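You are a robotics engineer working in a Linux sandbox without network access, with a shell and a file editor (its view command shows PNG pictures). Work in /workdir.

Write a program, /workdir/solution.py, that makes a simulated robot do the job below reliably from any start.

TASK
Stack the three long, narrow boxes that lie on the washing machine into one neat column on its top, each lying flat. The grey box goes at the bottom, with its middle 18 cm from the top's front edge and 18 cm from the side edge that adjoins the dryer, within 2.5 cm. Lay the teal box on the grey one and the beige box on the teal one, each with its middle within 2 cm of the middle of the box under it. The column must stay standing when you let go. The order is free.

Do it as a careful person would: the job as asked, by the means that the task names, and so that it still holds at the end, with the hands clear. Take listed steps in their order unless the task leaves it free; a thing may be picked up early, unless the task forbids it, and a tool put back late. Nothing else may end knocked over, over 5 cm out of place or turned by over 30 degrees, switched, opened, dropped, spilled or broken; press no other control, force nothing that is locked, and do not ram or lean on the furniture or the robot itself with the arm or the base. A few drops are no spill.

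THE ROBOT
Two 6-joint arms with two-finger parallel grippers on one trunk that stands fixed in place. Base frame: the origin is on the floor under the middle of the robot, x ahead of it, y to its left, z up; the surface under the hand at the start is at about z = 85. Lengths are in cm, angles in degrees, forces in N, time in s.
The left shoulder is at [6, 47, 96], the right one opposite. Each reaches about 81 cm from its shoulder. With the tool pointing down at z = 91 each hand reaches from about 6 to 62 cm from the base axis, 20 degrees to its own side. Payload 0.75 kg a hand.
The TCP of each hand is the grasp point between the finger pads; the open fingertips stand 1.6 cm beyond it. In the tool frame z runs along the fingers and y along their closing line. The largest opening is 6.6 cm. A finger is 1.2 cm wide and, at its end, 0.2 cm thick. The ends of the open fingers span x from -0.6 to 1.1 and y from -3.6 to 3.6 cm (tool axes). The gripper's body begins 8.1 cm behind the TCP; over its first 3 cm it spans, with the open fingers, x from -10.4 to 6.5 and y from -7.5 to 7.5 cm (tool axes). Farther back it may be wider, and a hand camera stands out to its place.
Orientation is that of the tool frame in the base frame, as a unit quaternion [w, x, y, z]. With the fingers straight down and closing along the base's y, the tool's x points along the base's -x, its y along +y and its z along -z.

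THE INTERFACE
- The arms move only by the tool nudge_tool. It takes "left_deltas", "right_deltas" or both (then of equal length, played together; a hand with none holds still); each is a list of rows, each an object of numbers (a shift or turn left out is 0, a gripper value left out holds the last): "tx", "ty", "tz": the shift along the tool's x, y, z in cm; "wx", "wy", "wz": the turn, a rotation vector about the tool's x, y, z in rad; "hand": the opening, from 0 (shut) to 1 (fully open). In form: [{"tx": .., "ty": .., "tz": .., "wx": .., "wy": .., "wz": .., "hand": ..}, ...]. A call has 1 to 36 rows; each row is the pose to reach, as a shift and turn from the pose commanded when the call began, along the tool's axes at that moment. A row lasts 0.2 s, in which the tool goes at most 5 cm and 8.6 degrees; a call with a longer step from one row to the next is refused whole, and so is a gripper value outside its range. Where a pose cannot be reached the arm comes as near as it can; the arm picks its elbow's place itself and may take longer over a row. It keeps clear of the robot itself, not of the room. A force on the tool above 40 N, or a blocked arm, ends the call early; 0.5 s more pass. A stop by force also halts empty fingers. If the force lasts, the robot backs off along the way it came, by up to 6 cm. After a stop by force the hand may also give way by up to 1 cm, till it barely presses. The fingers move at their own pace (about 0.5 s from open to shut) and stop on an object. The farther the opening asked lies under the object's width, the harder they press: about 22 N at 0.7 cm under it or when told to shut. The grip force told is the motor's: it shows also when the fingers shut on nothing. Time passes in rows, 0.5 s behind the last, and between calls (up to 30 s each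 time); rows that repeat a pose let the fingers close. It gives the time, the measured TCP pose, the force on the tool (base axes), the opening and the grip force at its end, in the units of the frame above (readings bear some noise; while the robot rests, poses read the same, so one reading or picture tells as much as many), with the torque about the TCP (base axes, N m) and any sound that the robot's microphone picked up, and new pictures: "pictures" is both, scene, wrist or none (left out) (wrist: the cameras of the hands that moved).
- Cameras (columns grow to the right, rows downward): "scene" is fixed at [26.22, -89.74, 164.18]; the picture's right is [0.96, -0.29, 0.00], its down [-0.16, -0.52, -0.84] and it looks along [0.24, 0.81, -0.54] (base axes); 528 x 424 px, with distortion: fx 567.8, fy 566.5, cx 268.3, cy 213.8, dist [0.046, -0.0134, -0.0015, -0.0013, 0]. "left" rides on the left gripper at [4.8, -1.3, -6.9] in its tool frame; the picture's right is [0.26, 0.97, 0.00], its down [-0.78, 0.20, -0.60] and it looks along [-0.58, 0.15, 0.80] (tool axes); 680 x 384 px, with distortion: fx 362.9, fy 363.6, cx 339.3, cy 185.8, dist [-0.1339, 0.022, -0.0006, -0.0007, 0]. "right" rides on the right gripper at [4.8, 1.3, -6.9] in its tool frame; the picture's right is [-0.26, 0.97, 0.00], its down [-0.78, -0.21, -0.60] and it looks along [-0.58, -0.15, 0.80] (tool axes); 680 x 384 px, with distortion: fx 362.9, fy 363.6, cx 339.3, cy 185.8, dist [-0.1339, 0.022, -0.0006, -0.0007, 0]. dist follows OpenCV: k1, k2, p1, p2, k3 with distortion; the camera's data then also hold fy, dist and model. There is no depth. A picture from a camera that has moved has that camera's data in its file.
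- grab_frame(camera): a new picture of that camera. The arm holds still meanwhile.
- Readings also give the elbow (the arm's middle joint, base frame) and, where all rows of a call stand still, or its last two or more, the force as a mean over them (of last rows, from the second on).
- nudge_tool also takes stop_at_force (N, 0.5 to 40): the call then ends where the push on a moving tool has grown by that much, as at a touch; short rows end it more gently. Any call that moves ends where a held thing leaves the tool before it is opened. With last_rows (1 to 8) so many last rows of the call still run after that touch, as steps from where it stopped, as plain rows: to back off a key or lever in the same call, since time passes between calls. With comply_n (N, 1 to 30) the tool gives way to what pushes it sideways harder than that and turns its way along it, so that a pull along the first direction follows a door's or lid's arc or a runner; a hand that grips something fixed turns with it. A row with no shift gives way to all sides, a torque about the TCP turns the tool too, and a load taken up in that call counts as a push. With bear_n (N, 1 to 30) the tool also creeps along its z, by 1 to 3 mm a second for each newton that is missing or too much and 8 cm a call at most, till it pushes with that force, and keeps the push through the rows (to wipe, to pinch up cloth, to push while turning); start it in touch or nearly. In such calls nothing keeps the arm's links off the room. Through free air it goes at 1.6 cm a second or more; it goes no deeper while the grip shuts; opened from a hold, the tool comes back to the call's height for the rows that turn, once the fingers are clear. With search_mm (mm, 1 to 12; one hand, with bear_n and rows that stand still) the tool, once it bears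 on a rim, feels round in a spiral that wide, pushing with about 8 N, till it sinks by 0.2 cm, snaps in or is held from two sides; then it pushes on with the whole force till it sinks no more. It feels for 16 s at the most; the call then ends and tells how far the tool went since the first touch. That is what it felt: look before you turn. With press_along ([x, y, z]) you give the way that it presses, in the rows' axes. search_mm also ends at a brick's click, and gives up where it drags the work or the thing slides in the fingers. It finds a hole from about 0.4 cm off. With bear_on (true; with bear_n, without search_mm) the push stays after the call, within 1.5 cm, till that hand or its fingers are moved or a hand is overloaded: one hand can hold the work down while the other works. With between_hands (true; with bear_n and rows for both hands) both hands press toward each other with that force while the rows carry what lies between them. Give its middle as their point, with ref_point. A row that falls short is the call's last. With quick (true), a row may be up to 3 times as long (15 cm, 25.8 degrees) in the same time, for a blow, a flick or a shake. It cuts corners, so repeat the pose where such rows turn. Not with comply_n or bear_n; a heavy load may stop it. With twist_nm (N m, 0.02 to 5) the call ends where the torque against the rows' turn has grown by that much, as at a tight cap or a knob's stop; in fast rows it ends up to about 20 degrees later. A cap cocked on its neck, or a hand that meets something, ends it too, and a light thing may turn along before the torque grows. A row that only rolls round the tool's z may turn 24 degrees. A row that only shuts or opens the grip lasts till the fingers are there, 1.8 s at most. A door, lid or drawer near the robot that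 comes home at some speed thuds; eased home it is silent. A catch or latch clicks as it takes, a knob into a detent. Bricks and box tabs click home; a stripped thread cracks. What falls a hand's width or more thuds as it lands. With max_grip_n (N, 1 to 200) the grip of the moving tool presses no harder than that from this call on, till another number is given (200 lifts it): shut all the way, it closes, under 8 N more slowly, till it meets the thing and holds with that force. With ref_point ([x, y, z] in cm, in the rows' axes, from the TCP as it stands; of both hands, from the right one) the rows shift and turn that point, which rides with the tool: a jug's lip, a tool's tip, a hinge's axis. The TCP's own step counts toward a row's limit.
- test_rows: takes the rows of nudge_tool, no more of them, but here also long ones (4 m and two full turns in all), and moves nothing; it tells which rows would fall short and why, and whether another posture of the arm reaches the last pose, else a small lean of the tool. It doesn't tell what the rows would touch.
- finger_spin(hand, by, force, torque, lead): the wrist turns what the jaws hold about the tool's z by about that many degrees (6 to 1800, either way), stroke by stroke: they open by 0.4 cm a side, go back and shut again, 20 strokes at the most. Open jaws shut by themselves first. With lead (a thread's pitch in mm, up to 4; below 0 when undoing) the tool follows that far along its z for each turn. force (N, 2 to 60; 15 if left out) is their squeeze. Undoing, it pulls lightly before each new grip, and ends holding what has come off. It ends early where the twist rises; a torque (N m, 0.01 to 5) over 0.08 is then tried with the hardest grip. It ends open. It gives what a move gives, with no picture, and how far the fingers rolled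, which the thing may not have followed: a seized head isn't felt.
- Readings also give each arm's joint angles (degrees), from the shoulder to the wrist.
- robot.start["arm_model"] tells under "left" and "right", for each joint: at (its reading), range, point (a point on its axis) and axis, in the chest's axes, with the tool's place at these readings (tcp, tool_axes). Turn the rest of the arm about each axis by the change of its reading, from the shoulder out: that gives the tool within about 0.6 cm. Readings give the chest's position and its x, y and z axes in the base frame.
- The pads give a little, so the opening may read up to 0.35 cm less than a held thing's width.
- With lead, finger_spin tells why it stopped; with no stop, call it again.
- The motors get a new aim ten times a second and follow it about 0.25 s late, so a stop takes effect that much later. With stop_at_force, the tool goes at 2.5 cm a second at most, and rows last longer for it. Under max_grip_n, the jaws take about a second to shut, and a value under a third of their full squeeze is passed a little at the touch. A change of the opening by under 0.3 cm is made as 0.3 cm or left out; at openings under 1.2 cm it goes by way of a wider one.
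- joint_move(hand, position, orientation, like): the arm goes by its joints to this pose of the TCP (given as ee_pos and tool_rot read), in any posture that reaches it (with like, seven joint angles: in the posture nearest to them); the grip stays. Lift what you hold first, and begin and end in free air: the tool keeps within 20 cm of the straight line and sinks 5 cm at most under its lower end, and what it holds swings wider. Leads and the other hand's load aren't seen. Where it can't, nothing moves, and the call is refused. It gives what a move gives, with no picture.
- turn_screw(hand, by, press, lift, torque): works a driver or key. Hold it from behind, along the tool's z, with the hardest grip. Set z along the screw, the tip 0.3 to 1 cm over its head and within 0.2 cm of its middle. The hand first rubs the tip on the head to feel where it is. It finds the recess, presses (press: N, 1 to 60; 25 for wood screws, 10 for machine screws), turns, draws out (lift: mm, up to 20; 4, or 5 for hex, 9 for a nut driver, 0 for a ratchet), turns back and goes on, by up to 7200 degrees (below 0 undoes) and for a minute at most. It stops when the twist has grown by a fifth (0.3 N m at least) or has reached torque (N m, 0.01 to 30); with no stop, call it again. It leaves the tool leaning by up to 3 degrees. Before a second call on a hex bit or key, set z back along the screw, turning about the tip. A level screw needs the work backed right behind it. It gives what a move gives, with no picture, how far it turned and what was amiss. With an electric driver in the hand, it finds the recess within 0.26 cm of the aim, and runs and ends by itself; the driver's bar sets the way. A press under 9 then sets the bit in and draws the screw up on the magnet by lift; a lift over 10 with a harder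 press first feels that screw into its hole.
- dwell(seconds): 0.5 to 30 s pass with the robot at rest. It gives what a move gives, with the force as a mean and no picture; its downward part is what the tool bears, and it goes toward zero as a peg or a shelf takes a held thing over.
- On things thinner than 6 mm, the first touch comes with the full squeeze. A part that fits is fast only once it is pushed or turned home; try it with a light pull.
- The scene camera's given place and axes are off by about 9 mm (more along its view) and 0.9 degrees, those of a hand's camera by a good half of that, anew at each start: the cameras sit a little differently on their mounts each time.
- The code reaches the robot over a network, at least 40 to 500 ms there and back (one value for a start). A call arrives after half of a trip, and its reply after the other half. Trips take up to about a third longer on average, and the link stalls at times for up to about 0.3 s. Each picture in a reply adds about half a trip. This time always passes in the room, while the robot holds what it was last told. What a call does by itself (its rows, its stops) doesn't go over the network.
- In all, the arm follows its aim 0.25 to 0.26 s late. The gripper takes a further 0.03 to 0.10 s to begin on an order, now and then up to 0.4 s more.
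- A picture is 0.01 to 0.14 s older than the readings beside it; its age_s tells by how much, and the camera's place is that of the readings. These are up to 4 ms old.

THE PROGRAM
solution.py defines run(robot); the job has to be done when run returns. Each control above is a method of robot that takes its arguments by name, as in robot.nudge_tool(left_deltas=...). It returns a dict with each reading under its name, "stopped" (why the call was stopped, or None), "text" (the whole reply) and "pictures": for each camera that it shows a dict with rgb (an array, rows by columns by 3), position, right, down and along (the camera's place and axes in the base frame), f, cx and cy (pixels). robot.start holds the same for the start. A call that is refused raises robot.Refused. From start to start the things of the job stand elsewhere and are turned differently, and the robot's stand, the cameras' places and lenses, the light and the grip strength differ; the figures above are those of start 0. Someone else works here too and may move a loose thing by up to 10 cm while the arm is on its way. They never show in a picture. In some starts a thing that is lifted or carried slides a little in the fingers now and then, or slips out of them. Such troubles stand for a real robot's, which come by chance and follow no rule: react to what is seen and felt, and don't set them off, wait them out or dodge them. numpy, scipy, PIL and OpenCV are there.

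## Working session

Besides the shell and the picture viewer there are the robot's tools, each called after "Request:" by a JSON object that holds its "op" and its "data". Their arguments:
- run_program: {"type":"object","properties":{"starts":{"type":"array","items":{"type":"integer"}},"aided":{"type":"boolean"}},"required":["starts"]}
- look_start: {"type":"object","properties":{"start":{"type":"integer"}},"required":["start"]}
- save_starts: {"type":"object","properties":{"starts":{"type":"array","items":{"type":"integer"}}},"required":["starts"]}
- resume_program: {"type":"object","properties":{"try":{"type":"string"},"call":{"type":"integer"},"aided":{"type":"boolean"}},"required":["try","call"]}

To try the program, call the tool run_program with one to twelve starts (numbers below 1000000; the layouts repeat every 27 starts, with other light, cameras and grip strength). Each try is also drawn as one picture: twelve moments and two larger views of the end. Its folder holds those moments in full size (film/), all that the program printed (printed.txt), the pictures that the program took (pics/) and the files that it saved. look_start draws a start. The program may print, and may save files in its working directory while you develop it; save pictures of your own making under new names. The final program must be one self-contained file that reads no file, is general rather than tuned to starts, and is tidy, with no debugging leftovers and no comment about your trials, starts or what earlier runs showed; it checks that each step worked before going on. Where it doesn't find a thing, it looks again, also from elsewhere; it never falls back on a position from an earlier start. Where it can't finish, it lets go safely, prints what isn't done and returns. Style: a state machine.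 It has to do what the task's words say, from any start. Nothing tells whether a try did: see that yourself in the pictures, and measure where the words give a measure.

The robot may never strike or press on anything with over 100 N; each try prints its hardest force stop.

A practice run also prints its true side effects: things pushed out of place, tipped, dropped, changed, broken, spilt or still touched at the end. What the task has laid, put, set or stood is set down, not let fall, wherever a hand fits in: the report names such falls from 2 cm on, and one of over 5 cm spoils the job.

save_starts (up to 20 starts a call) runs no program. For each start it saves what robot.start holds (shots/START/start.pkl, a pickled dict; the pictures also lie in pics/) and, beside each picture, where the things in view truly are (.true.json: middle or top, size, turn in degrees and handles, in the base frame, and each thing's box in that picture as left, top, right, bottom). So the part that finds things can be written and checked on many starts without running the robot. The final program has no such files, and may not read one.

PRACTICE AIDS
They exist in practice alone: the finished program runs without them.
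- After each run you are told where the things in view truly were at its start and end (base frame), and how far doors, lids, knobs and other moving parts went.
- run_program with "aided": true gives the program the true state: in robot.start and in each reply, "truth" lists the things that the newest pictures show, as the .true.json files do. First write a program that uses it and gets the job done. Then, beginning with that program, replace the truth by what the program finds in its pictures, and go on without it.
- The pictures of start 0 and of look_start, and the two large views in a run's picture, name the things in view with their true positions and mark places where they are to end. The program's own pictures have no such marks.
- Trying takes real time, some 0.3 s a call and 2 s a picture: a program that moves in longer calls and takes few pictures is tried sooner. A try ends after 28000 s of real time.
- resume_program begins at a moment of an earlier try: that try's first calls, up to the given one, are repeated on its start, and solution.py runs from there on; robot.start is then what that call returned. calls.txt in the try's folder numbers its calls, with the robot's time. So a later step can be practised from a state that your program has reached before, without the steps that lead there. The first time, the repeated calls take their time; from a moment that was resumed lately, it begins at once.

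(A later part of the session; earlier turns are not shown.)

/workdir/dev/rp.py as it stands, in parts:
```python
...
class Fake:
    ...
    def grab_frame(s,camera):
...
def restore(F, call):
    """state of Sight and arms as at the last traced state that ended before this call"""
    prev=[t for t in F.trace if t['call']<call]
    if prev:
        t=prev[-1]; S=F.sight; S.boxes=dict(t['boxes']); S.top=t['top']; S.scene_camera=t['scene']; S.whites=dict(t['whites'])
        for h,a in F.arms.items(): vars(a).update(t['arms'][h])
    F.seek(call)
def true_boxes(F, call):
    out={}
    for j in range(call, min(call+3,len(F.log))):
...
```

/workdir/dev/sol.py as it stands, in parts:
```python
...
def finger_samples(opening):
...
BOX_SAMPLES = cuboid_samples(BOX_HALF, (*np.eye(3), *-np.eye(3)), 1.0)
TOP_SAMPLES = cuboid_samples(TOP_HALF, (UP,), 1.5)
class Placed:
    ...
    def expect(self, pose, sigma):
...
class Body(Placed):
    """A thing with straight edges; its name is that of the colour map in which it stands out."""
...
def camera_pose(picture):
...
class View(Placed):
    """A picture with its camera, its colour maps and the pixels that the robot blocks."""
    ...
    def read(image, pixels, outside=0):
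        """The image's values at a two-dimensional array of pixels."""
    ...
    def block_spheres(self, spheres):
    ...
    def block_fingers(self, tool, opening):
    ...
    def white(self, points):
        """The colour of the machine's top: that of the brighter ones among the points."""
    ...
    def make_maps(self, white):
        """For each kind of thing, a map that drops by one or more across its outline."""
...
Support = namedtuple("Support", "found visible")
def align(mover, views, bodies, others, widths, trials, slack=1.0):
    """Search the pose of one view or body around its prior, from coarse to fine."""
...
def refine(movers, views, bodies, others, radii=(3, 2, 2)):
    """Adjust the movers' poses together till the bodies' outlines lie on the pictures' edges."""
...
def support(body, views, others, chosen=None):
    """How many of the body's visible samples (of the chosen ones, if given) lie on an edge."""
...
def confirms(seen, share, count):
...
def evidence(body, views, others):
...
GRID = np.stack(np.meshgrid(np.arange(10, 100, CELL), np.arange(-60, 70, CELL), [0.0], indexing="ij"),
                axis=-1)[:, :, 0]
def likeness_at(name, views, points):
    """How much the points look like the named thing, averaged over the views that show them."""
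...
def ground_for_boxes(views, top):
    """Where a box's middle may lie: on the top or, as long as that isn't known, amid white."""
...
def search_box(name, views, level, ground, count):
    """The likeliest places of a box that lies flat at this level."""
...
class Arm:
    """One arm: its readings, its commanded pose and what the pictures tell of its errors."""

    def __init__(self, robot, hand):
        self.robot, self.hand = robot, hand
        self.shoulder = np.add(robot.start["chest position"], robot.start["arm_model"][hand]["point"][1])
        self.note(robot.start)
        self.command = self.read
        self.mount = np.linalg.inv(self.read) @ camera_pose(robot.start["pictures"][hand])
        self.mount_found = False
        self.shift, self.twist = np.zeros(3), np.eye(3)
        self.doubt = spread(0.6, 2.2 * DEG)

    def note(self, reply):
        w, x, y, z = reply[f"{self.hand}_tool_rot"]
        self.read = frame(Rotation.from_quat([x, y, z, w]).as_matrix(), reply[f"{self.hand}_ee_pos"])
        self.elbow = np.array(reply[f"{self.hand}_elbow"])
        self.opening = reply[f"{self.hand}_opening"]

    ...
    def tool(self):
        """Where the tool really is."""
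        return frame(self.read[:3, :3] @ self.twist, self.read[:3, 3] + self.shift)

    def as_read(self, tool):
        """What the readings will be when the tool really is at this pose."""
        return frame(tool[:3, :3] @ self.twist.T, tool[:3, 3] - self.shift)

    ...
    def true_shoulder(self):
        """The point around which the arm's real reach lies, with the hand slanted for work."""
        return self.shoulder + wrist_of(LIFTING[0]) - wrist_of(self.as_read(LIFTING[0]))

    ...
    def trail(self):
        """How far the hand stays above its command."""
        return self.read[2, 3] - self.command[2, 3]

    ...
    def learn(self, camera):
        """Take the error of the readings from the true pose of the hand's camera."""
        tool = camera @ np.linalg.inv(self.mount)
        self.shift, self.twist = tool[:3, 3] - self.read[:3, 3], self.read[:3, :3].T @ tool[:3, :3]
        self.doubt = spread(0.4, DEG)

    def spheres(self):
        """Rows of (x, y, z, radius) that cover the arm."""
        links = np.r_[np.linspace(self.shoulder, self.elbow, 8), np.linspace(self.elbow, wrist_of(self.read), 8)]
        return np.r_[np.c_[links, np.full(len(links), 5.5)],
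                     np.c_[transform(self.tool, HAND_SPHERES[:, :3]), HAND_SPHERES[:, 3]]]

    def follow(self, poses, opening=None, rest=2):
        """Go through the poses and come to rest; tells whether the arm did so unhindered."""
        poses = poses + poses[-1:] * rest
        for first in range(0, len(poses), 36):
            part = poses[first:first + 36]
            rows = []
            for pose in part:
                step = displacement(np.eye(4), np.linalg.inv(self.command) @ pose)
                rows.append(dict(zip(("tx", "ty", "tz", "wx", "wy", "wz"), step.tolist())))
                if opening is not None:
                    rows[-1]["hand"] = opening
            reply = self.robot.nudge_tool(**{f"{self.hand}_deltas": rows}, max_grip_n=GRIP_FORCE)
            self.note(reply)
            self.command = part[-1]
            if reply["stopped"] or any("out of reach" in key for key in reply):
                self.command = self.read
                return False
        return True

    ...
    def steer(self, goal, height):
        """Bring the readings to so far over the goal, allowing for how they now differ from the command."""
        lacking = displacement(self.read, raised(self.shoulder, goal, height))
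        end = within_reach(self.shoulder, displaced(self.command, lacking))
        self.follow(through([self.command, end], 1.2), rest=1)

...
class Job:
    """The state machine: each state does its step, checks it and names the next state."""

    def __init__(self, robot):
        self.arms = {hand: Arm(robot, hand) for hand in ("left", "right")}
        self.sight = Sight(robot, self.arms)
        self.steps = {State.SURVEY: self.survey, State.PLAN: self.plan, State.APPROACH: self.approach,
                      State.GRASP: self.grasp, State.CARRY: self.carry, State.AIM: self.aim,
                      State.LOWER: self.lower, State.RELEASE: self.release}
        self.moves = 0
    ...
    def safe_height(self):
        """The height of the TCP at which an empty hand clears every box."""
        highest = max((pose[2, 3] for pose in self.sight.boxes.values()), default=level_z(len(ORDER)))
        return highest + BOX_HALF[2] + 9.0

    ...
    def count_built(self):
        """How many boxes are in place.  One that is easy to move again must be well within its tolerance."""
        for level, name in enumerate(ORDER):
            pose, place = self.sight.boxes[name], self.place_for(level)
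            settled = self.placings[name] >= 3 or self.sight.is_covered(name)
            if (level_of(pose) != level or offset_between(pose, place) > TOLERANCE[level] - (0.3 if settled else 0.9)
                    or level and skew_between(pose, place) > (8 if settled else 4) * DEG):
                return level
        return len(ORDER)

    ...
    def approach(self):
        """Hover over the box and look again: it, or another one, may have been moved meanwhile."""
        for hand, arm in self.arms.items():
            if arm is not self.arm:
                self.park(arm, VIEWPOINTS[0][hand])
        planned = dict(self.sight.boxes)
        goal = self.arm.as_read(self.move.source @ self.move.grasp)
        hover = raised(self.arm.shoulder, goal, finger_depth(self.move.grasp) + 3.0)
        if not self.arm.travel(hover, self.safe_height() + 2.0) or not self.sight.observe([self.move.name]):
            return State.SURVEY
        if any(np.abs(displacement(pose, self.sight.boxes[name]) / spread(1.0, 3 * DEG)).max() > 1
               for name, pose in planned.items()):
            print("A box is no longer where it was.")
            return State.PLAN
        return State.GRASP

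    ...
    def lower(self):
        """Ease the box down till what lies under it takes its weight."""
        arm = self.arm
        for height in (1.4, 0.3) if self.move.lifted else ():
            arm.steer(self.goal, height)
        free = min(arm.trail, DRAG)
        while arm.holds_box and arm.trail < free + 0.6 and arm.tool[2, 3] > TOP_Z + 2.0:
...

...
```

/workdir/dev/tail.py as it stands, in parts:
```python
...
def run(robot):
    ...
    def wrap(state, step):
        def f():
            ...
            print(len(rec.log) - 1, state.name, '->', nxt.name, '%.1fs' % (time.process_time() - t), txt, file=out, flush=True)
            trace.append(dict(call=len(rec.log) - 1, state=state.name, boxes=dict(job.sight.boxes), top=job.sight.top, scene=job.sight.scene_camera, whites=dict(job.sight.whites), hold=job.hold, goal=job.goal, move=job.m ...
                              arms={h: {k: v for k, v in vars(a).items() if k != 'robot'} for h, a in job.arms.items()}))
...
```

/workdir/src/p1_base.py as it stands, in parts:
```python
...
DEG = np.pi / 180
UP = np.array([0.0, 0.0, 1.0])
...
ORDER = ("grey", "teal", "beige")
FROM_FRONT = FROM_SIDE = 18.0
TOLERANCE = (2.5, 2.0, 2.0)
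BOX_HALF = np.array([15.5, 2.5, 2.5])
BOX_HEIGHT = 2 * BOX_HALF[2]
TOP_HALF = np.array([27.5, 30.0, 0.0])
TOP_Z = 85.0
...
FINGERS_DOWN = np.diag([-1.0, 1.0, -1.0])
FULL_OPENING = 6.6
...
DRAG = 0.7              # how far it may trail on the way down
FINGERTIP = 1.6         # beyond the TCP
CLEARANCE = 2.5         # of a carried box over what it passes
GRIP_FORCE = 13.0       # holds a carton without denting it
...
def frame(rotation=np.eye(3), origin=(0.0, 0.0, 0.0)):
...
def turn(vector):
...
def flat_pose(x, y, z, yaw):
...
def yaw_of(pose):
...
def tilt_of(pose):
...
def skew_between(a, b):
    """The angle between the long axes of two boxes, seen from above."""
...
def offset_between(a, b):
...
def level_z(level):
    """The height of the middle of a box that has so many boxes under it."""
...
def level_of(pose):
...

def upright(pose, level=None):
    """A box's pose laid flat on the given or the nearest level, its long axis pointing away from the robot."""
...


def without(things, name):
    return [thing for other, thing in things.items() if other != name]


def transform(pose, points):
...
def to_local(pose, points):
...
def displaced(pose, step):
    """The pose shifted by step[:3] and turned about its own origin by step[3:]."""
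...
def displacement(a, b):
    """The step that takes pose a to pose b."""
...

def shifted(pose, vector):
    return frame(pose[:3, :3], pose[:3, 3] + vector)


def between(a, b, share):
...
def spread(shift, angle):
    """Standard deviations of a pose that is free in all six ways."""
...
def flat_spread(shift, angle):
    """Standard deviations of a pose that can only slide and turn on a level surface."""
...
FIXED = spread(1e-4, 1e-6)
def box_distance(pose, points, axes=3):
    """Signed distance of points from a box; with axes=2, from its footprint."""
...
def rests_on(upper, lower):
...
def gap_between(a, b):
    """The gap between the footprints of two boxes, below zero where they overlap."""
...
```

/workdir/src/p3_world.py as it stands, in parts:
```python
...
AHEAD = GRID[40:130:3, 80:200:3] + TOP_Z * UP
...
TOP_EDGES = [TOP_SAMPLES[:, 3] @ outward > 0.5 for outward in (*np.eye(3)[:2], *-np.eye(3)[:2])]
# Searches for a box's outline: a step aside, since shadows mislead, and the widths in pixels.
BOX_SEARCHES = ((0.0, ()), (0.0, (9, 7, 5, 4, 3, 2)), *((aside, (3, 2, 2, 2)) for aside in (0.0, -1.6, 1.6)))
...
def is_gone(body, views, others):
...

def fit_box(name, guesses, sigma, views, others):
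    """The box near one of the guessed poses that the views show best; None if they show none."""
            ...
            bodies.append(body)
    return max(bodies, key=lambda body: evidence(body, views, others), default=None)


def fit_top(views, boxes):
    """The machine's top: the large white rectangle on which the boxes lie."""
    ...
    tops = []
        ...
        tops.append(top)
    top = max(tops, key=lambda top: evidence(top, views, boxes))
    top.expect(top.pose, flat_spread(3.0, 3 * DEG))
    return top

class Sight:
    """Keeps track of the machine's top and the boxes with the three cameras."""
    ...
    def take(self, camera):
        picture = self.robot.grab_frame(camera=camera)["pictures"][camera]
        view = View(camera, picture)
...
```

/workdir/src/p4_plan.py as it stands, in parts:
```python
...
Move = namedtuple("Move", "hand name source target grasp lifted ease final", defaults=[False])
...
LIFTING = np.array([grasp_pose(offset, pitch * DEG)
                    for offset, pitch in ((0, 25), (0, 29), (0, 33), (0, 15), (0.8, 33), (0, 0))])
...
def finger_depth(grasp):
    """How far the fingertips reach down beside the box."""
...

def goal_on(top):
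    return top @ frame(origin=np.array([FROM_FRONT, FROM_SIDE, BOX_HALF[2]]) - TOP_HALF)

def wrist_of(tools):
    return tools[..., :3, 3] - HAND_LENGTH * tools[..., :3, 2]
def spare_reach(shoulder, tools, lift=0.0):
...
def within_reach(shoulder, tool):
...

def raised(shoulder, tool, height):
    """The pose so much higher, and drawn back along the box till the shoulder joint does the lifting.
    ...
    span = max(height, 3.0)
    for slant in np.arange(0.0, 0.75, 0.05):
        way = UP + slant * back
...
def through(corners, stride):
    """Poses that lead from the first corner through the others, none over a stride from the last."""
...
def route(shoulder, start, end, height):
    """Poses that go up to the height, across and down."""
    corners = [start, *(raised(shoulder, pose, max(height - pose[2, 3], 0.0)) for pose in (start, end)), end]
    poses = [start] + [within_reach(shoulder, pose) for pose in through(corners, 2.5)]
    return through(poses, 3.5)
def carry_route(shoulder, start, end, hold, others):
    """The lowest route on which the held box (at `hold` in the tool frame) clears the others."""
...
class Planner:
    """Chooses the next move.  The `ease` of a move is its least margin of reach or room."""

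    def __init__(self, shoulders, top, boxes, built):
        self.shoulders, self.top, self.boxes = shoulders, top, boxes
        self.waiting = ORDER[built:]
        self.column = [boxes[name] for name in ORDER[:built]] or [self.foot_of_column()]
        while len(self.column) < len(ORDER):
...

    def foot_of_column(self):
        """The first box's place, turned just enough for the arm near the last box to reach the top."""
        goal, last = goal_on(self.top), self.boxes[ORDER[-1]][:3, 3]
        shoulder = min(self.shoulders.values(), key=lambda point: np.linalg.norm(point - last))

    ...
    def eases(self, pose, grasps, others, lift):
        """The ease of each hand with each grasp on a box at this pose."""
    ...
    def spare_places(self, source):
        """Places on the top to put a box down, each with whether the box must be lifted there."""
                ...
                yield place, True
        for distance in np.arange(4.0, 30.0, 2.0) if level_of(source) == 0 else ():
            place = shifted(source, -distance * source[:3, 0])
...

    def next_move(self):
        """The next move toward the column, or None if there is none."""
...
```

View /workdir/z.png

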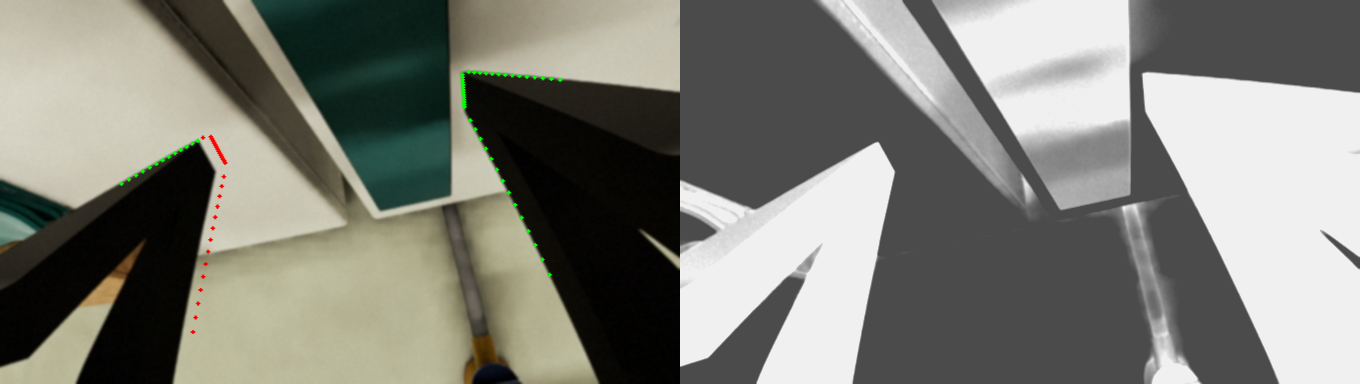

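```bash
cd /workdir && cp -r src src_v1 && python3 - <<'EOF'
p='/workdir/src/p1_base.py'; s=open(p).read()
a=s.index('def upright'); b=s.index('def without')
s=s[:a]+'''def is_flat(pose):
    return tilt_of(pose) < 5 * DEG


def laid_flat(pose, level):
    return flat_pose(*pose[:2, 3], level_z(max(level, 0)), yaw_of(pose))


def normalised(pose):
    """The same box with its x pointing away from the robot and its z up; levelled if it lies flat."""
    twins = [pose @ frame(turn(half * np.pi * UP) @ turn([quarter * np.pi / 2, 0, 0]))
             for half, quarter in product(range(2), range(4))]
    pose = max(twins, key=lambda twin: twin[0, 0] + twin[2, 2])
    return laid_flat(pose, level_of(pose)) if is_flat(pose) else pose


'''+s[b:]
open(p,'w').write(s)

p='/workdir/src/p3_world.py'; s=open(p).read()
a=s.index('class Sight:')
s=s[:a]+'''def grey_place(top, views):
    """The first box's place, by the side beyond which another white top lies; None if that is unclear."""
    strip = np.array([[[x, TOP_HALF[1] + y, 0.0] for x in range(-22, 23, 2)] for y in range(5, 12)])
    left, right = (likeness_at("top", views, transform(top, strip * [1, side, 1])).mean() for side in (1, -1))
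    if abs(left - right) < 0.15:
        return None
    side = np.sign(left - right)
    return top @ frame(origin=(FROM_FRONT - TOP_HALF[0], side * (TOP_HALF[1] - FROM_SIDE), BOX_HALF[2]))


class Sight:
    """Keeps track of the machine's top and the boxes with the three cameras."""

    def __init__(self, robot, arms):
        self.robot, self.arms = robot, arms
        self.whites = {}
        self.scene_camera = self.top = self.goal = None
        self.boxes = {}

    def take(self, camera):
        picture = self.robot.grab_frame(camera=camera)["pictures"][camera]
        view = View(camera, picture)
        view.make_maps(self.whites.setdefault(camera, view.white(AHEAD)))
        if camera in self.arms:
            self.arms[camera].place_view(view)
        elif self.scene_camera is not None:
            view.expect(self.scene_camera, FIXED)
        for hand, arm in self.arms.items():
            if hand != camera:
                view.block_spheres(arm.spheres())
        return view

    def is_covered(self, name):
        return any(rests_on(other, self.boxes[name]) for other in without(self.boxes, name))

    def search(self, name, views, others):
        """Look for a box wherever it could lie: on the top, on or under another box, or against one."""
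        ground = ground_for_boxes(views, self.top)
        places, sigma = search_box(name, views, 0, ground, 5), flat_spread(1.2, 3 * DEG)
        if self.top is None:
            sigma[2] = 1.0      # the scene camera's distance is not known yet
            return fit_box(name, places, sigma, views, others)
        for other in others:
            level = level_of(other.pose)
            places += search_box(name, views, level + 1, box_distance(other.pose, GRID, 2) < 0.5, 1)
            if level > 0:
                places.append(laid_flat(other.pose, level - 1))
        flat = fit_box(name, places, sigma, views, others)
        if len(views) == 1 or flat and confirms(support(flat, views, others), 0.75, 0):
            return flat
        places = search_box(name, views, 0.4, ground, 2) + search_box(name, views, 1.0, ground, 1)
        tilted = fit_box(name, [place @ frame(turn(tilt)) for place in places for tilt in TILTS], LEANING, views, others)
        if tilted and not is_flat(normalised(tilted.pose)):
            if not flat or evidence(tilted, views, others) > evidence(flat, views, others) + 25:
                return tilted
        return flat

    def locate_boxes(self, views, newer=()):
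        """The boxes that the views show, and those that are hidden from them and taken to be unmoved."""
        older = [Body(name, BOX_SAMPLES, pose, FIXED) for name, pose in self.boxes.items()]
        bodies = {body.name: body for body in (*older, *newer)}
        seen, hidden = [], []
        for name in sorted(reversed(ORDER), key=lambda name: -level_of(bodies[name].pose) if name in bodies else 0):
            believed, others = bodies.pop(name, None), list(bodies.values())
            covered = believed and any(rests_on(other.pose, believed.pose) for other in others)
            guesses = [body.pose for body in (*older, *newer) if body.name == name]
            body = fit_box(name, guesses, flat_spread(0.8, 2 * DEG), views, others)
            if not covered and not (body and confirms(support(body, views, others), 0.65, 0)):
                body = best_of([body, self.search(name, views, others)], views, others)
            if body:
                body.prior = laid_flat(body.pose, 0) if self.top is None else normalised(body.pose)
                body.sigma = flat_spread(3.0, 5 * DEG) if is_flat(body.prior) else LEANING
                body.pose = body.pose if self.top is None else body.prior
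                seen.append(body)
                bodies[name] = body
            elif believed and (covered or not is_gone(believed, views, others)):
                hidden.append(believed)
                bodies[name] = believed
        return seen, hidden

    def observe(self, needed=ORDER):
        """Look with all cameras; tells whether the needed boxes were seen and no other one is lost."""
        views = scene, *hands = [self.take(camera) for camera in ("scene", *self.arms)]
        first = self.top is None
        top = [] if first else [Body("top", TOP_SAMPLES, self.top, FIXED)]
        seen, hidden = self.locate_boxes([scene])
        boxes = seen + hidden
        if not boxes + top:
            return False
        refine([scene] + seen, [scene], seen, boxes, (6, 4, 3))
        for view in hands:
            align(view, [view], boxes + top, boxes, (16, 14, 12, 10, 8, 6, 5, 4, 3, 2), 500, 1.5 if first else 1.0)
        refine(views + seen, views, boxes + top, boxes, (4, 3, 2))
        seen, hidden = self.locate_boxes(views, seen)
        boxes = seen + hidden
        if first and len(seen) < len(ORDER):
            return False
        top = top or [fit_top(views, boxes)]
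        refine(views + seen + top, views, boxes + top, boxes, (5, 4, 3, 2, 2))
        if first:
            self.goal = grey_place(top[0].pose, views)
            if self.goal is None or not all(confirms(support(top[0], views, boxes, edge), 0.4, 12) for edge in TOP_EDGES):
                return False
            self.scene_camera, self.top = scene.pose, top[0].pose
        for view in hands:
            if confirms(Support(*np.sum([support(body, [view], boxes) for body in boxes + top], axis=0)), 0.45, 30):
                self.arms[view.name].learn(view.pose)
        self.boxes.update({box.name: normalised(box.pose) for box in seen})
        return len(boxes) == len(ORDER) and all(box.name not in needed or self.is_covered(box.name) for box in hidden)

    def watch_held(self, name, expected, hand):
        """The pose of a box in a hand as the other two cameras show it, and whether another box has moved."""
        views = [self.take(camera) for camera in ("scene", *self.arms) if camera != hand]
        bodies = {other: Body(other, BOX_SAMPLES, pose, FIXED) for other, pose in self.boxes.items() if other != name}
        held = fit_box(name, [expected], IN_HAND, views, list(bodies.values()))
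        held = held or Body(name, BOX_SAMPLES, expected, FIXED)
        moved = False
        for other, believed in bodies.items():
            rest = without(bodies, other) + [held]
            if self.is_covered(other) or fit_box(other, [believed.pose], flat_spread(0.4, DEG), views, rest):
                continue
            body = self.search(other, views, rest)
            if body and confirms(support(body, views, rest), 0.6, 45) and offset_between(body.pose, believed.pose) > 2.0:
                self.boxes[other], moved = normalised(body.pose), True
        return held.pose, moved


'''
s=s.replace('''def fit_box(name''','''def best_of(bodies, views, others):
    return max(filter(None, bodies), key=lambda body: evidence(body, views, others), default=None)


def fit_box(name''',1)
s=s.replace("    return max(bodies, key=lambda body: evidence(body, views, others), default=None)\n","    return best_of(bodies, views, others)\n")
s=s.replace("    top = max(tops, key=lambda top: evidence(top, views, boxes))\n","    top = best_of(tops, views, boxes)\n")
s=s.replace('''# Searches for a box's''','''IN_HAND = np.array([1.5, 0.7, 0.7, 2 * DEG, 5 * DEG, 2.5 * DEG])
LEANING = np.array([1.5, 1.2, 1.0, 8 * DEG, 4 * DEG, 3 * DEG])
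TILTS = np.array([[0, 12, 0], [0, -12, 0], [30, 0, 0], [-30, 0, 0]]) * DEG
# Searches for a box's''')
open(p,'w').write(s)

p='/workdir/src/p4_plan.py'; s=open(p).read()
a=s.index('def goal_on'); b=s.index('def wrist_of')
s=s[:a]+s[b:]
s=s.replace("def raised(shoulder, tool, height):","def raised(shoulder, tool, height, most=0.7):")
s=s.replace("for slant in np.arange(0.0, 0.75, 0.05):","for slant in np.linspace(0.0, most, 15):")
s=s.replace('''    corners = [start, *(raised(shoulder, pose, max(height - pose[2, 3], 0.0)) for pose in (start, end)), end]
''','''    corners = [start, raised(shoulder, start, max(height - start[2, 3], 0.0), 0.35),
               raised(shoulder, end, max(height - end[2, 3], 0.0)), end]
''')
s=s.replace('''    def __init__(self, shoulders, top, boxes, built):
        self.shoulders, self.top, self.boxes = shoulders, top, boxes''','''    def __init__(self, shoulders, top, goal, boxes, built):
        self.shoulders, self.top, self.boxes = shoulders, top, boxes''')
s=s.replace("[self.foot_of_column()]","[self.foot_of_column(goal)]").replace("def foot_of_column(self):","def foot_of_column(self, goal):")
s=s.replace("        goal, last = goal_on(self.top), self.boxes[ORDER[-1]][:3, 3]\n","        last = self.boxes[ORDER[-1]][:3, 3]\n")
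s=s.replace("if level_of(source) == 0 else ():","if level_of(source) == 0 and is_flat(source) else ():")
s=s.replace('''    def next_move(self):''','''    def cut_short(self, move):
        """The move changed so that it ends at the nearest free place on the top."""
        hand, others = list(self.shoulders).index(move.hand), without(self.boxes, move.name)

        def merit(place):
            ease = self.eases(place, move.grasp[None], others, CLEARANCE)[hand, 0]
            room = min(gap_between(place, other) for other in others) - 2.0
            return min(ease, room, 1.5) - 0.01 * offset_between(place, move.target)

        places = [laid_flat(move.source, 0)] + [place for place, lifted in self.spare_places(move.source) if lifted]
        return move._replace(target=max(places, key=merit), final=False)

    def next_move(self):''')
open(p,'w').write(s)
EOF
cat > src/p5_act.py <<'EOF'
# --------------------------------------------------------------------------- arms

HAND_SPHERES = np.array([[0, 0, -14, 5.0], [0, 4.5, -9, 4.5], [0, -4.5, -9, 4.5], [-5, 0, -11, 3.0],
                         [-8.5, 0, -10.5, 4.0], [5.5, 0, -7.5, 2.5], [0, 4.5, -4, 2.8], [0, -4.5, -4, 2.8],
                         [0, 3.3, 0, 1.9], [0, -3.3, 0, 1.9]])
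ROW_KEYS = ("tx", "ty", "tz", "wx", "wy", "wz")
MAX_ROWS = 36


class Arm:
    """One arm: its readings, its commanded pose and what the pictures tell of its errors."""

    def __init__(self, robot, hand):
        self.robot, self.hand = robot, hand
        self.shoulder = np.add(robot.start["chest position"], robot.start["arm_model"][hand]["point"][1])
        self.note(robot.start)
        self.command = self.read
        self.mount = self.given_mount = np.linalg.inv(self.read) @ camera_pose(robot.start["pictures"][hand])
        self.mount_support = 0.55
        self.shift, self.twist = np.zeros(3), np.eye(3)
        self.doubt = spread(0.6, 2.2 * DEG)

    def note(self, reply):
        w, x, y, z = reply[f"{self.hand}_tool_rot"]
        self.read = frame(Rotation.from_quat([x, y, z, w]).as_matrix(), reply[f"{self.hand}_ee_pos"])
        self.elbow = np.array(reply[f"{self.hand}_elbow"])
        self.opening = reply[f"{self.hand}_opening"]

    @property
    def tool(self):
        """Where the tool really is."""
        return frame(self.read[:3, :3] @ self.twist, self.read[:3, 3] + self.shift)

    def as_read(self, tool):
        """What the readings will be when the tool really is at this pose."""
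        return frame(tool[:3, :3] @ self.twist.T, tool[:3, 3] - self.shift)

    @property
    def true_shoulder(self):
        """The point around which the arm's real reach lies, with the hand slanted for work."""
        return self.shoulder + wrist_of(LIFTING[0]) - wrist_of(self.as_read(LIFTING[0]))

    @property
    def trail(self):
        """How far the hand stays above its command."""
        return self.read[2, 3] - self.command[2, 3]

    @property
    def holds_box(self):
        return abs(self.opening - 2 * BOX_HALF[1]) < 0.7

    @property
    def is_open(self):
        return self.opening > FULL_OPENING - 0.4

    def find_mount(self, view):
        """Find the camera's place on the hand from the fingers in its picture, unless it is well known."""
        fingers = Body("fingers", finger_samples(self.opening), np.eye(4), FIXED)
        view.pose = self.mount
        for _ in range(3):
            if self.mount_support > 0.9:
                break
            view.expect(view.pose, spread(0.45, 0.2 * DEG))
            align(view, [view], [fingers], [], (16, 12, 10, 8, 6, 4, 3, 2), 400)
            refine([view], [view], [fingers], [])
            share = support(fingers, [view], []).found / len(fingers.samples)
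            if share > self.mount_support:
                self.mount, self.mount_support = view.pose, share

    def place_view(self, view):
        """Tell a new view of this hand where its camera should be and what the fingers hide."""
        self.read = view.pose @ np.linalg.inv(self.given_mount)
        self.find_mount(view)
        view.expect(self.tool @ self.mount, self.doubt)
        view.block_fingers(self.tool, self.opening)

    def learn(self, camera):
        """Take the error of the readings from the true pose of the hand's camera."""
        tool = camera @ np.linalg.inv(self.mount)
        self.shift, self.twist = tool[:3, 3] - self.read[:3, 3], self.read[:3, :3].T @ tool[:3, :3]
        self.doubt = spread(0.4, DEG)

    def spheres(self):
        """Rows of (x, y, z, radius) that cover the arm."""
        links = np.r_[np.linspace(self.shoulder, self.elbow, 8), np.linspace(self.elbow, wrist_of(self.read), 8)]
        return np.r_[np.c_[links, np.full(len(links), 5.5)],
                     np.c_[transform(self.tool, HAND_SPHERES[:, :3]), HAND_SPHERES[:, 3]]]

    def follow(self, poses, rest=2, **grip):
        """Go through the poses and come to rest; tells whether the arm did so unhindered."""
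        poses = poses + poses[-1:] * rest
        for first in range(0, len(poses), MAX_ROWS):
            part = poses[first:first + MAX_ROWS]
            steps = [displacement(np.eye(4), np.linalg.inv(self.command) @ pose) for pose in part]
            rows = [dict(zip(ROW_KEYS, step.tolist()), **grip) for step in steps]
            try:
                reply = self.robot.nudge_tool(**{f"{self.hand}_deltas": rows}, max_grip_n=GRIP_FORCE)
            except self.robot.Refused as refusal:
                print(f"The {self.hand} arm refused a move: {refusal}")
                return False
            self.note(reply)
            if reply["stopped"] or any("out of reach" in key for key in reply):
                self.command = self.read
                return False
            self.command = part[-1]
        return True

    def travel(self, end, height):
        """Go up to the height, across and down to the pose; tells whether the hand got there."""
        return any(self.follow(route(self.shoulder, self.command, end, height)) for _ in range(2))

    def steer(self, goal, height):
        """Bring the readings to so far over the goal, allowing for how they now differ from the command."""
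        lacking = displacement(self.read, raised(self.shoulder, goal, height))
        end = within_reach(self.shoulder, displaced(self.command, lacking))
        self.follow(through([self.command, end], 1.2), rest=1)

    def rise(self, height, rest=1):
        end = within_reach(self.shoulder, shifted(self.command, height * UP))
        self.follow(through([self.command, end], 0.6), rest)

    def grip(self):
        self.follow([self.command], rest=5, hand=0.0)

    def let_go(self):
        self.follow([self.command], rest=3, hand=1.0)


# --------------------------------------------------------------------------- the job

def viewpoint(x, y, z, pitch, yaw):
    return frame(turn(yaw * DEG * UP) @ turn([0.0, -pitch * DEG, 0.0]) @ FINGERS_DOWN, (x, y, z))


VIEWPOINTS = ({"left": viewpoint(16, 21, 120, 22, -36), "right": viewpoint(14, -25, 118, 8, 50)},
              {"left": viewpoint(26, 36, 120, 8, -40), "right": viewpoint(22, -10, 120, 14, 20)},
              {"left": viewpoint(24, 14, 118, 4, -10), "right": viewpoint(28, -36, 118, 4, 62)})
MAX_MOVES = 24
MAX_CARRIES = 5         # within one move


class State(Enum):
    SURVEY = auto()
    PLAN = auto()
    APPROACH = auto()
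    GRASP = auto()
    CARRY = auto()
    AIM = auto()
    LOWER = auto()
    RELEASE = auto()
    GIVE_UP = auto()
    END = auto()


class Job:
    """The state machine: each state does its step, checks it and names the next state."""

    def __init__(self, robot):
        self.arms = {hand: Arm(robot, hand) for hand in ("left", "right")}
        self.sight = Sight(robot, self.arms)
        self.steps = {State.SURVEY: self.survey, State.PLAN: self.plan, State.APPROACH: self.approach,
                      State.GRASP: self.grasp, State.CARRY: self.carry, State.AIM: self.aim,
                      State.LOWER: self.lower, State.RELEASE: self.release, State.GIVE_UP: self.give_up}
        self.built = self.moves = self.carries = 0
        self.placings = dict.fromkeys(ORDER, 0)
        self.move = self.arm = None
        self.hold = None        # the held box's pose in the frame of the tool's readings
        self.goal = None        # the readings at which that box lies on its target

    def run(self):
        state = State.SURVEY
        while state is not State.END:
            state = self.steps[state]()

    # ---- helpers

    def safe_height(self):
        """The height of the TCP at which an empty hand clears every box."""
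        highest = max((pose[2, 3] for pose in self.sight.boxes.values()), default=level_z(len(ORDER)))
        return highest + BOX_HALF[2] + 9.0

    def park(self, poses, busy=None):
        """Bring the hands, but for a busy one, to their poses; tells whether they got there."""
        return all([arm.travel(poses[hand], self.safe_height()) for hand, arm in self.arms.items()
                    if arm is not busy and np.linalg.norm(displacement(arm.command, poses[hand])) > 1.0])

    def place_for(self, level):
        return shifted(self.sight.boxes[ORDER[level - 1]], BOX_HEIGHT * UP) if level else self.sight.goal

    def count_built(self):
        """How many boxes are in place.  One that is easy to move again must be well within its tolerance."""
        for level, name in enumerate(ORDER):
            pose, place = self.sight.boxes[name], self.place_for(level)
            settled = self.placings[name] >= 3 or self.sight.is_covered(name)
            if (not is_flat(pose) or level_of(pose) != level
                    or offset_between(pose, place) > TOLERANCE[level] - (0.3 if settled else 0.9)
                    or level and skew_between(pose, place) > (8 if settled else 4) * DEG):
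                return level
        return len(ORDER)

    def planner(self):
        shoulders = {hand: arm.true_shoulder for hand, arm in self.arms.items()}
        return Planner(shoulders, self.sight.top, self.sight.goal, dict(self.sight.boxes), self.built)

    def goal_for_hold(self):
        """The readings that put the held box on its target, as level as the arm's reach allows."""
        planned = self.arm.as_read(self.move.target @ self.move.grasp)
        for share in (1.0, 0.5, 0.0):
            rotation = between(planned, self.move.target @ np.linalg.inv(self.hold), share)[:3, :3]
            goal = frame(rotation, self.move.target[:3, 3] - rotation @ self.hold[:3, 3])
            if spare_reach(self.arm.shoulder, goal) >= 0:
                break
        return goal

    # ---- states

    def survey(self):
        """Draw the hands back and look at everything, from further viewpoints if need be."""
        for poses in VIEWPOINTS * 2:
            if self.park(poses) and self.sight.observe():
                return State.PLAN
        print("The machine's top or one of the boxes is not to be seen.")
        return State.GIVE_UP

    def plan(self):
        self.built = self.count_built()
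        if self.built == len(ORDER):
            print("The column stands:", ", ".join(
                f"{name} {offset_between(self.sight.boxes[name], self.place_for(level)):.1f} cm off"
                for level, name in enumerate(ORDER)))
            return State.END
        self.moves += 1
        if self.moves > MAX_MOVES:
            print("Too many moves have not led to the column.")
            return State.GIVE_UP
        self.move = self.planner().next_move()
        if self.move is None:
            print("No arm can bring the next box.")
            return State.GIVE_UP
        self.arm, self.carries = self.arms[self.move.hand], 0
        return State.APPROACH

    def approach(self):
        """Hover over the box and look again: it, or another one, may have been moved meanwhile."""
        arm, move, planned = self.arm, self.move, dict(self.sight.boxes)
        hover = raised(arm.shoulder, arm.as_read(move.source @ move.grasp), finger_depth(move.grasp) + 3.0)
        if not (self.park(VIEWPOINTS[0], arm) and arm.travel(hover, self.safe_height() + 2.0)
                and self.sight.observe([move.name])):
            return State.SURVEY
        if not all(is_near(pose, self.sight.boxes[name], 1.0, 4 * DEG) for name, pose in planned.items()):
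            print("A box is no longer where it was.")
            return State.SURVEY
        return State.GRASP

    def grasp(self):
        """Lower the fingers around the box in steps, stopping if they meet something, and shut them."""
        arm, move, pose = self.arm, self.move, self.sight.boxes[self.move.name]
        goal, depth = arm.as_read(pose @ move.grasp), finger_depth(move.grasp)
        for height in (depth + 1.2, depth + 0.1, depth - 1.3, 0.0, 0.0, 0.0):
            if arm.trail > DRAG + 0.7 or arm.read[2, 3] < goal[2, 3] + 0.4:
                break
            arm.steer(goal, height)
        along, across, height = to_local(pose, arm.tool[:3, 3]) - move.grasp[:3, 3]
        if abs(along) > 1.2 or abs(across) > 0.9 or height > 0.8:
            print(f"The fingers did not get around the {move.name} box.")
            return State.SURVEY
        arm.grip()
        if not arm.holds_box:
            print(f"The {move.name} box is not in the grip.")
            return State.RELEASE
        self.hold = np.linalg.inv(arm.read) @ arm.tool @ np.linalg.inv(move.grasp)
        return State.CARRY

    def carry(self):
        """Lift the box to just over its target, or draw it there along the top."""
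        arm, move = self.arm, self.move
        self.goal = self.goal_for_hold()
        self.carries += 1
        if move.lifted:
            end = raised(arm.shoulder, self.goal, CLEARANCE)
            path = carry_route(arm.shoulder, arm.command, end, self.hold, without(self.sight.boxes, move.name))
        else:
            path = route(arm.shoulder, arm.command, shifted(self.goal, 0.5 * UP), self.goal[2, 3] + DRAG_LIFT)
        arrived = arm.follow(path)
        if not arm.holds_box:
            print(f"The {move.name} box has slipped out of the fingers.")
            return State.RELEASE
        if arrived:
            return State.AIM if move.lifted else State.LOWER
        if self.carries < MAX_CARRIES:
            return State.CARRY
        print(f"The {move.name} box does not get to its target; it is set down where it is.")
        self.goal = shifted(arm.read, -1.0 * UP)
        return State.LOWER

    def aim(self):
        """See how the box sits in the fingers now, and whether the other boxes have stayed."""
        arm, move, carried_for = self.arm, self.move, self.goal
        held, moved = self.sight.watch_held(move.name, arm.read @ self.hold, move.hand)
        self.hold = np.linalg.inv(arm.read) @ held
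        if moved:
            print(f"A box is no longer where it was; the {move.name} one is set aside.")
            self.move = self.planner().cut_short(move)
        self.goal = self.goal_for_hold()
        if is_near(self.goal, carried_for, 1.6, 6 * DEG) or self.carries >= MAX_CARRIES and not moved:
            return State.LOWER
        return State.CARRY

    def lower(self):
        """Ease the box down till what lies under it takes its weight."""
        arm, move = self.arm, self.move
        for height in (1.4, 0.3) if move.lifted else ():
            arm.steer(self.goal, height)
        free = min(arm.trail, DRAG)
        for _ in range(30):
            if not arm.holds_box or arm.trail > free + 0.6 or arm.tool[2, 3] < TOP_Z + 2.0:
                break
            arm.rise(-0.7)
            if arm.read[2, 3] > self.goal[2, 3] + 0.4:
                free = min(arm.trail, DRAG)
        arm.rise(np.clip(arm.trail - free, 0.0, 1.5), rest=0)
        self.placings[move.name] += move.final
        pose = arm.read @ self.hold
        self.sight.boxes[move.name] = laid_flat(pose, level_of(pose))
        return State.RELEASE

    def release(self):
        for _ in range(3):
            self.arm.let_go()
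            if self.arm.is_open:
                return State.SURVEY
        print(f"The {self.arm.hand} hand does not open.")
        return State.GIVE_UP

    def give_up(self):
        self.park(VIEWPOINTS[0], self.arm if self.arm and self.arm.holds_box else None)
        print("Not done. Not known to be in place:", ", ".join(ORDER[self.built:]))
        return State.END


def run(robot):
    Job(robot).run()
EOF
python3 - <<'EOF'
p='/workdir/src/p1_base.py'; s=open(p).read()
s=s.replace('''def shifted(pose''','''def is_near(a, b, distance, angle):
    step = displacement(a, b)
    return np.linalg.norm(step[:3]) < distance and np.linalg.norm(step[3:]) < angle


def shifted(pose''')
s=s.replace('''FINGERTIP =''','''DRAG_LIFT = 3.0         # of the command while a box is drawn along the top
FINGERTIP =''')
open(p,'w').write(s)
p='/workdir/dev/tail.py'; s=open(p).read()
s=s.replace("hold=job.hold, goal=job.goal,","hold=job.hold, goal=job.goal, place=job.sight.goal,")
open(p,'w').write(s)
p='/workdir/dev/rp.py'; s=open(p).read()
s=s.replace("        for h,a in F.arms.items(): vars(a).update(t['arms'][h])\n","""        for h,a in F.arms.items():
            vars(a).update(t['arms'][h])
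            if t['arms'][h].get('mount_found'): a.mount_support=1.0
""")
open(p,'w').write(s)
EOF
./build.sh; cd dev; cat > aim.py <<'EOF'
from rp import *
from multiprocessing import Pool
def one(run):
    F=Fake(run); out=[]; fp=tp=n=0; E=[]
    sv=[t for t in F.trace if t['state']=='SURVEY'][0]; off=np.mean([sv['boxes'][k][:3,3]-sv['truth'][k]['centre'] for k in ORDER],axis=0) if sv['truth'] else 0
    for k,t in enumerate(F.trace):
        if t['state']!='AIM' or not t['move'][5]: continue
        call=F.trace[k-1]['call']+1; m=Move(*t['move']); arm=F.arms[m.hand]
        restore(F,call); exp=arm.read@F.trace[k-1]['hold']
        held,moved=F.sight.watch_held(m.name,exp,m.hand); n+=1; fp+=moved
        tb=true_boxes(F,call)
        if m.name in tb: E.append(held[:3,3]-off-tb[m.name][0])
        if held is exp: out.append('unseen%d'%call)
        if level_of(m.target)>0:
            for d in ([6,0,0],[0,-5,0]):
                restore(F,call); sup=ORDER[level_of(m.target)-1]
                if sup!='grey': continue
                F.sight.boxes[sup]=shifted(F.sight.boxes[sup],np.array(d)); out.append(int(F.sight.watch_held(m.name,exp,m.hand)[1]))
    return f"{os.path.basename(run)} n{n} fp{fp} {out} maxerr {np.abs(E).max(axis=0).round(1) if E else ''}"
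if __name__=='__main__':
    runs=[r for a in sys.argv[1:] for r in sorted(glob.glob(f'../runs/{a}*'))]
    with Pool(2) as P:
        for r in P.imap(one,runs): print(r,flush=True)
EOF
export OMP_NUM_THREADS=1; python3 aim.py 009 010; python3 all.py 009 010
```

```text
1284 solution.py
009_start1 n3 fp0 [0, 0] maxerr [0.2 1.2 0.5]
009_start2 n4 fp1 [1, 1] maxerr [0.2 0.8 1.5]
009_start3 n3 fp0 [1, 1] maxerr [1.1 0.5 0.9]
009_start4 n5 fp0 [1, 1] maxerr [0.2 1.2 0.6]
010_start10 n4 fp0 [0, 0] maxerr [0.2 0.4 1.1]
010_start11 n5 fp0 [0, 0] maxerr [0.3 1.2 0.8]
010_start12 n4 fp0 [1, 1] maxerr [0.2 1.1 0.5]
010_start5 n4 fp1 [0, 0] maxerr [1.  0.3 1.4]
010_start6 n4 fp0 [0, 0] maxerr [0.6 0.5 0.8]
010_start7 n5 fp0 [1, 1] maxerr [0.1 1.  0.8]
010_start8 n3 fp0 [1, 1] maxerr [0.1 0.3 0.6]
010_start9 n5 fp0 [1, 1, 'unseen104'] maxerr [0.2 0.6 1. ]
009_start1 n15 med [0.5 0.3 0.  0.4] t1.2 []
009_start2 n9 med [0.4 0.  0.  0. ] t1.3 []
009_start3 n9 med [0.3 0.7 0.  0.4] t2.3 []
009_start4 n15 med [ 0.3 -0.   0.  -0.1] t1.3 []
010_start10 n9 med [0.7 0.7 0.  0.4] t1.4 []
010_start11 n15 med [-0.5 -0.4  0.  -0.5] t1.5 []
010_start12 n17 med [-0.4 -0.   0.   0.3] t1.5 [(7, 'A', True, {'teal': [-0.1, -2.5, 0.0, -0.5]})]
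010_start5 n11 med [ 2.  -1.3  0.  -1.3] t2.6 [(7, 'A', True, {'teal': [-0.8, -0.3, 0.0, 0.4]}), (68, 'S', True, {'teal': [0.3, 0.9, -0.7, 0.2]}), (106, 'S', False, {})]
010_start6 n9 med [-0.4 -0.6  0.  -0.5] t1.4 []
010_start7 n14 med [-0.1 -0.5  0.  -0.3] t1.9 []
010_start8 n7 med [-0.1 -0.2  0.  -0.7] t1.9 []
010_start9 n11 med [ 0.5 -0.4  0.   0.2] t1.4 []
```

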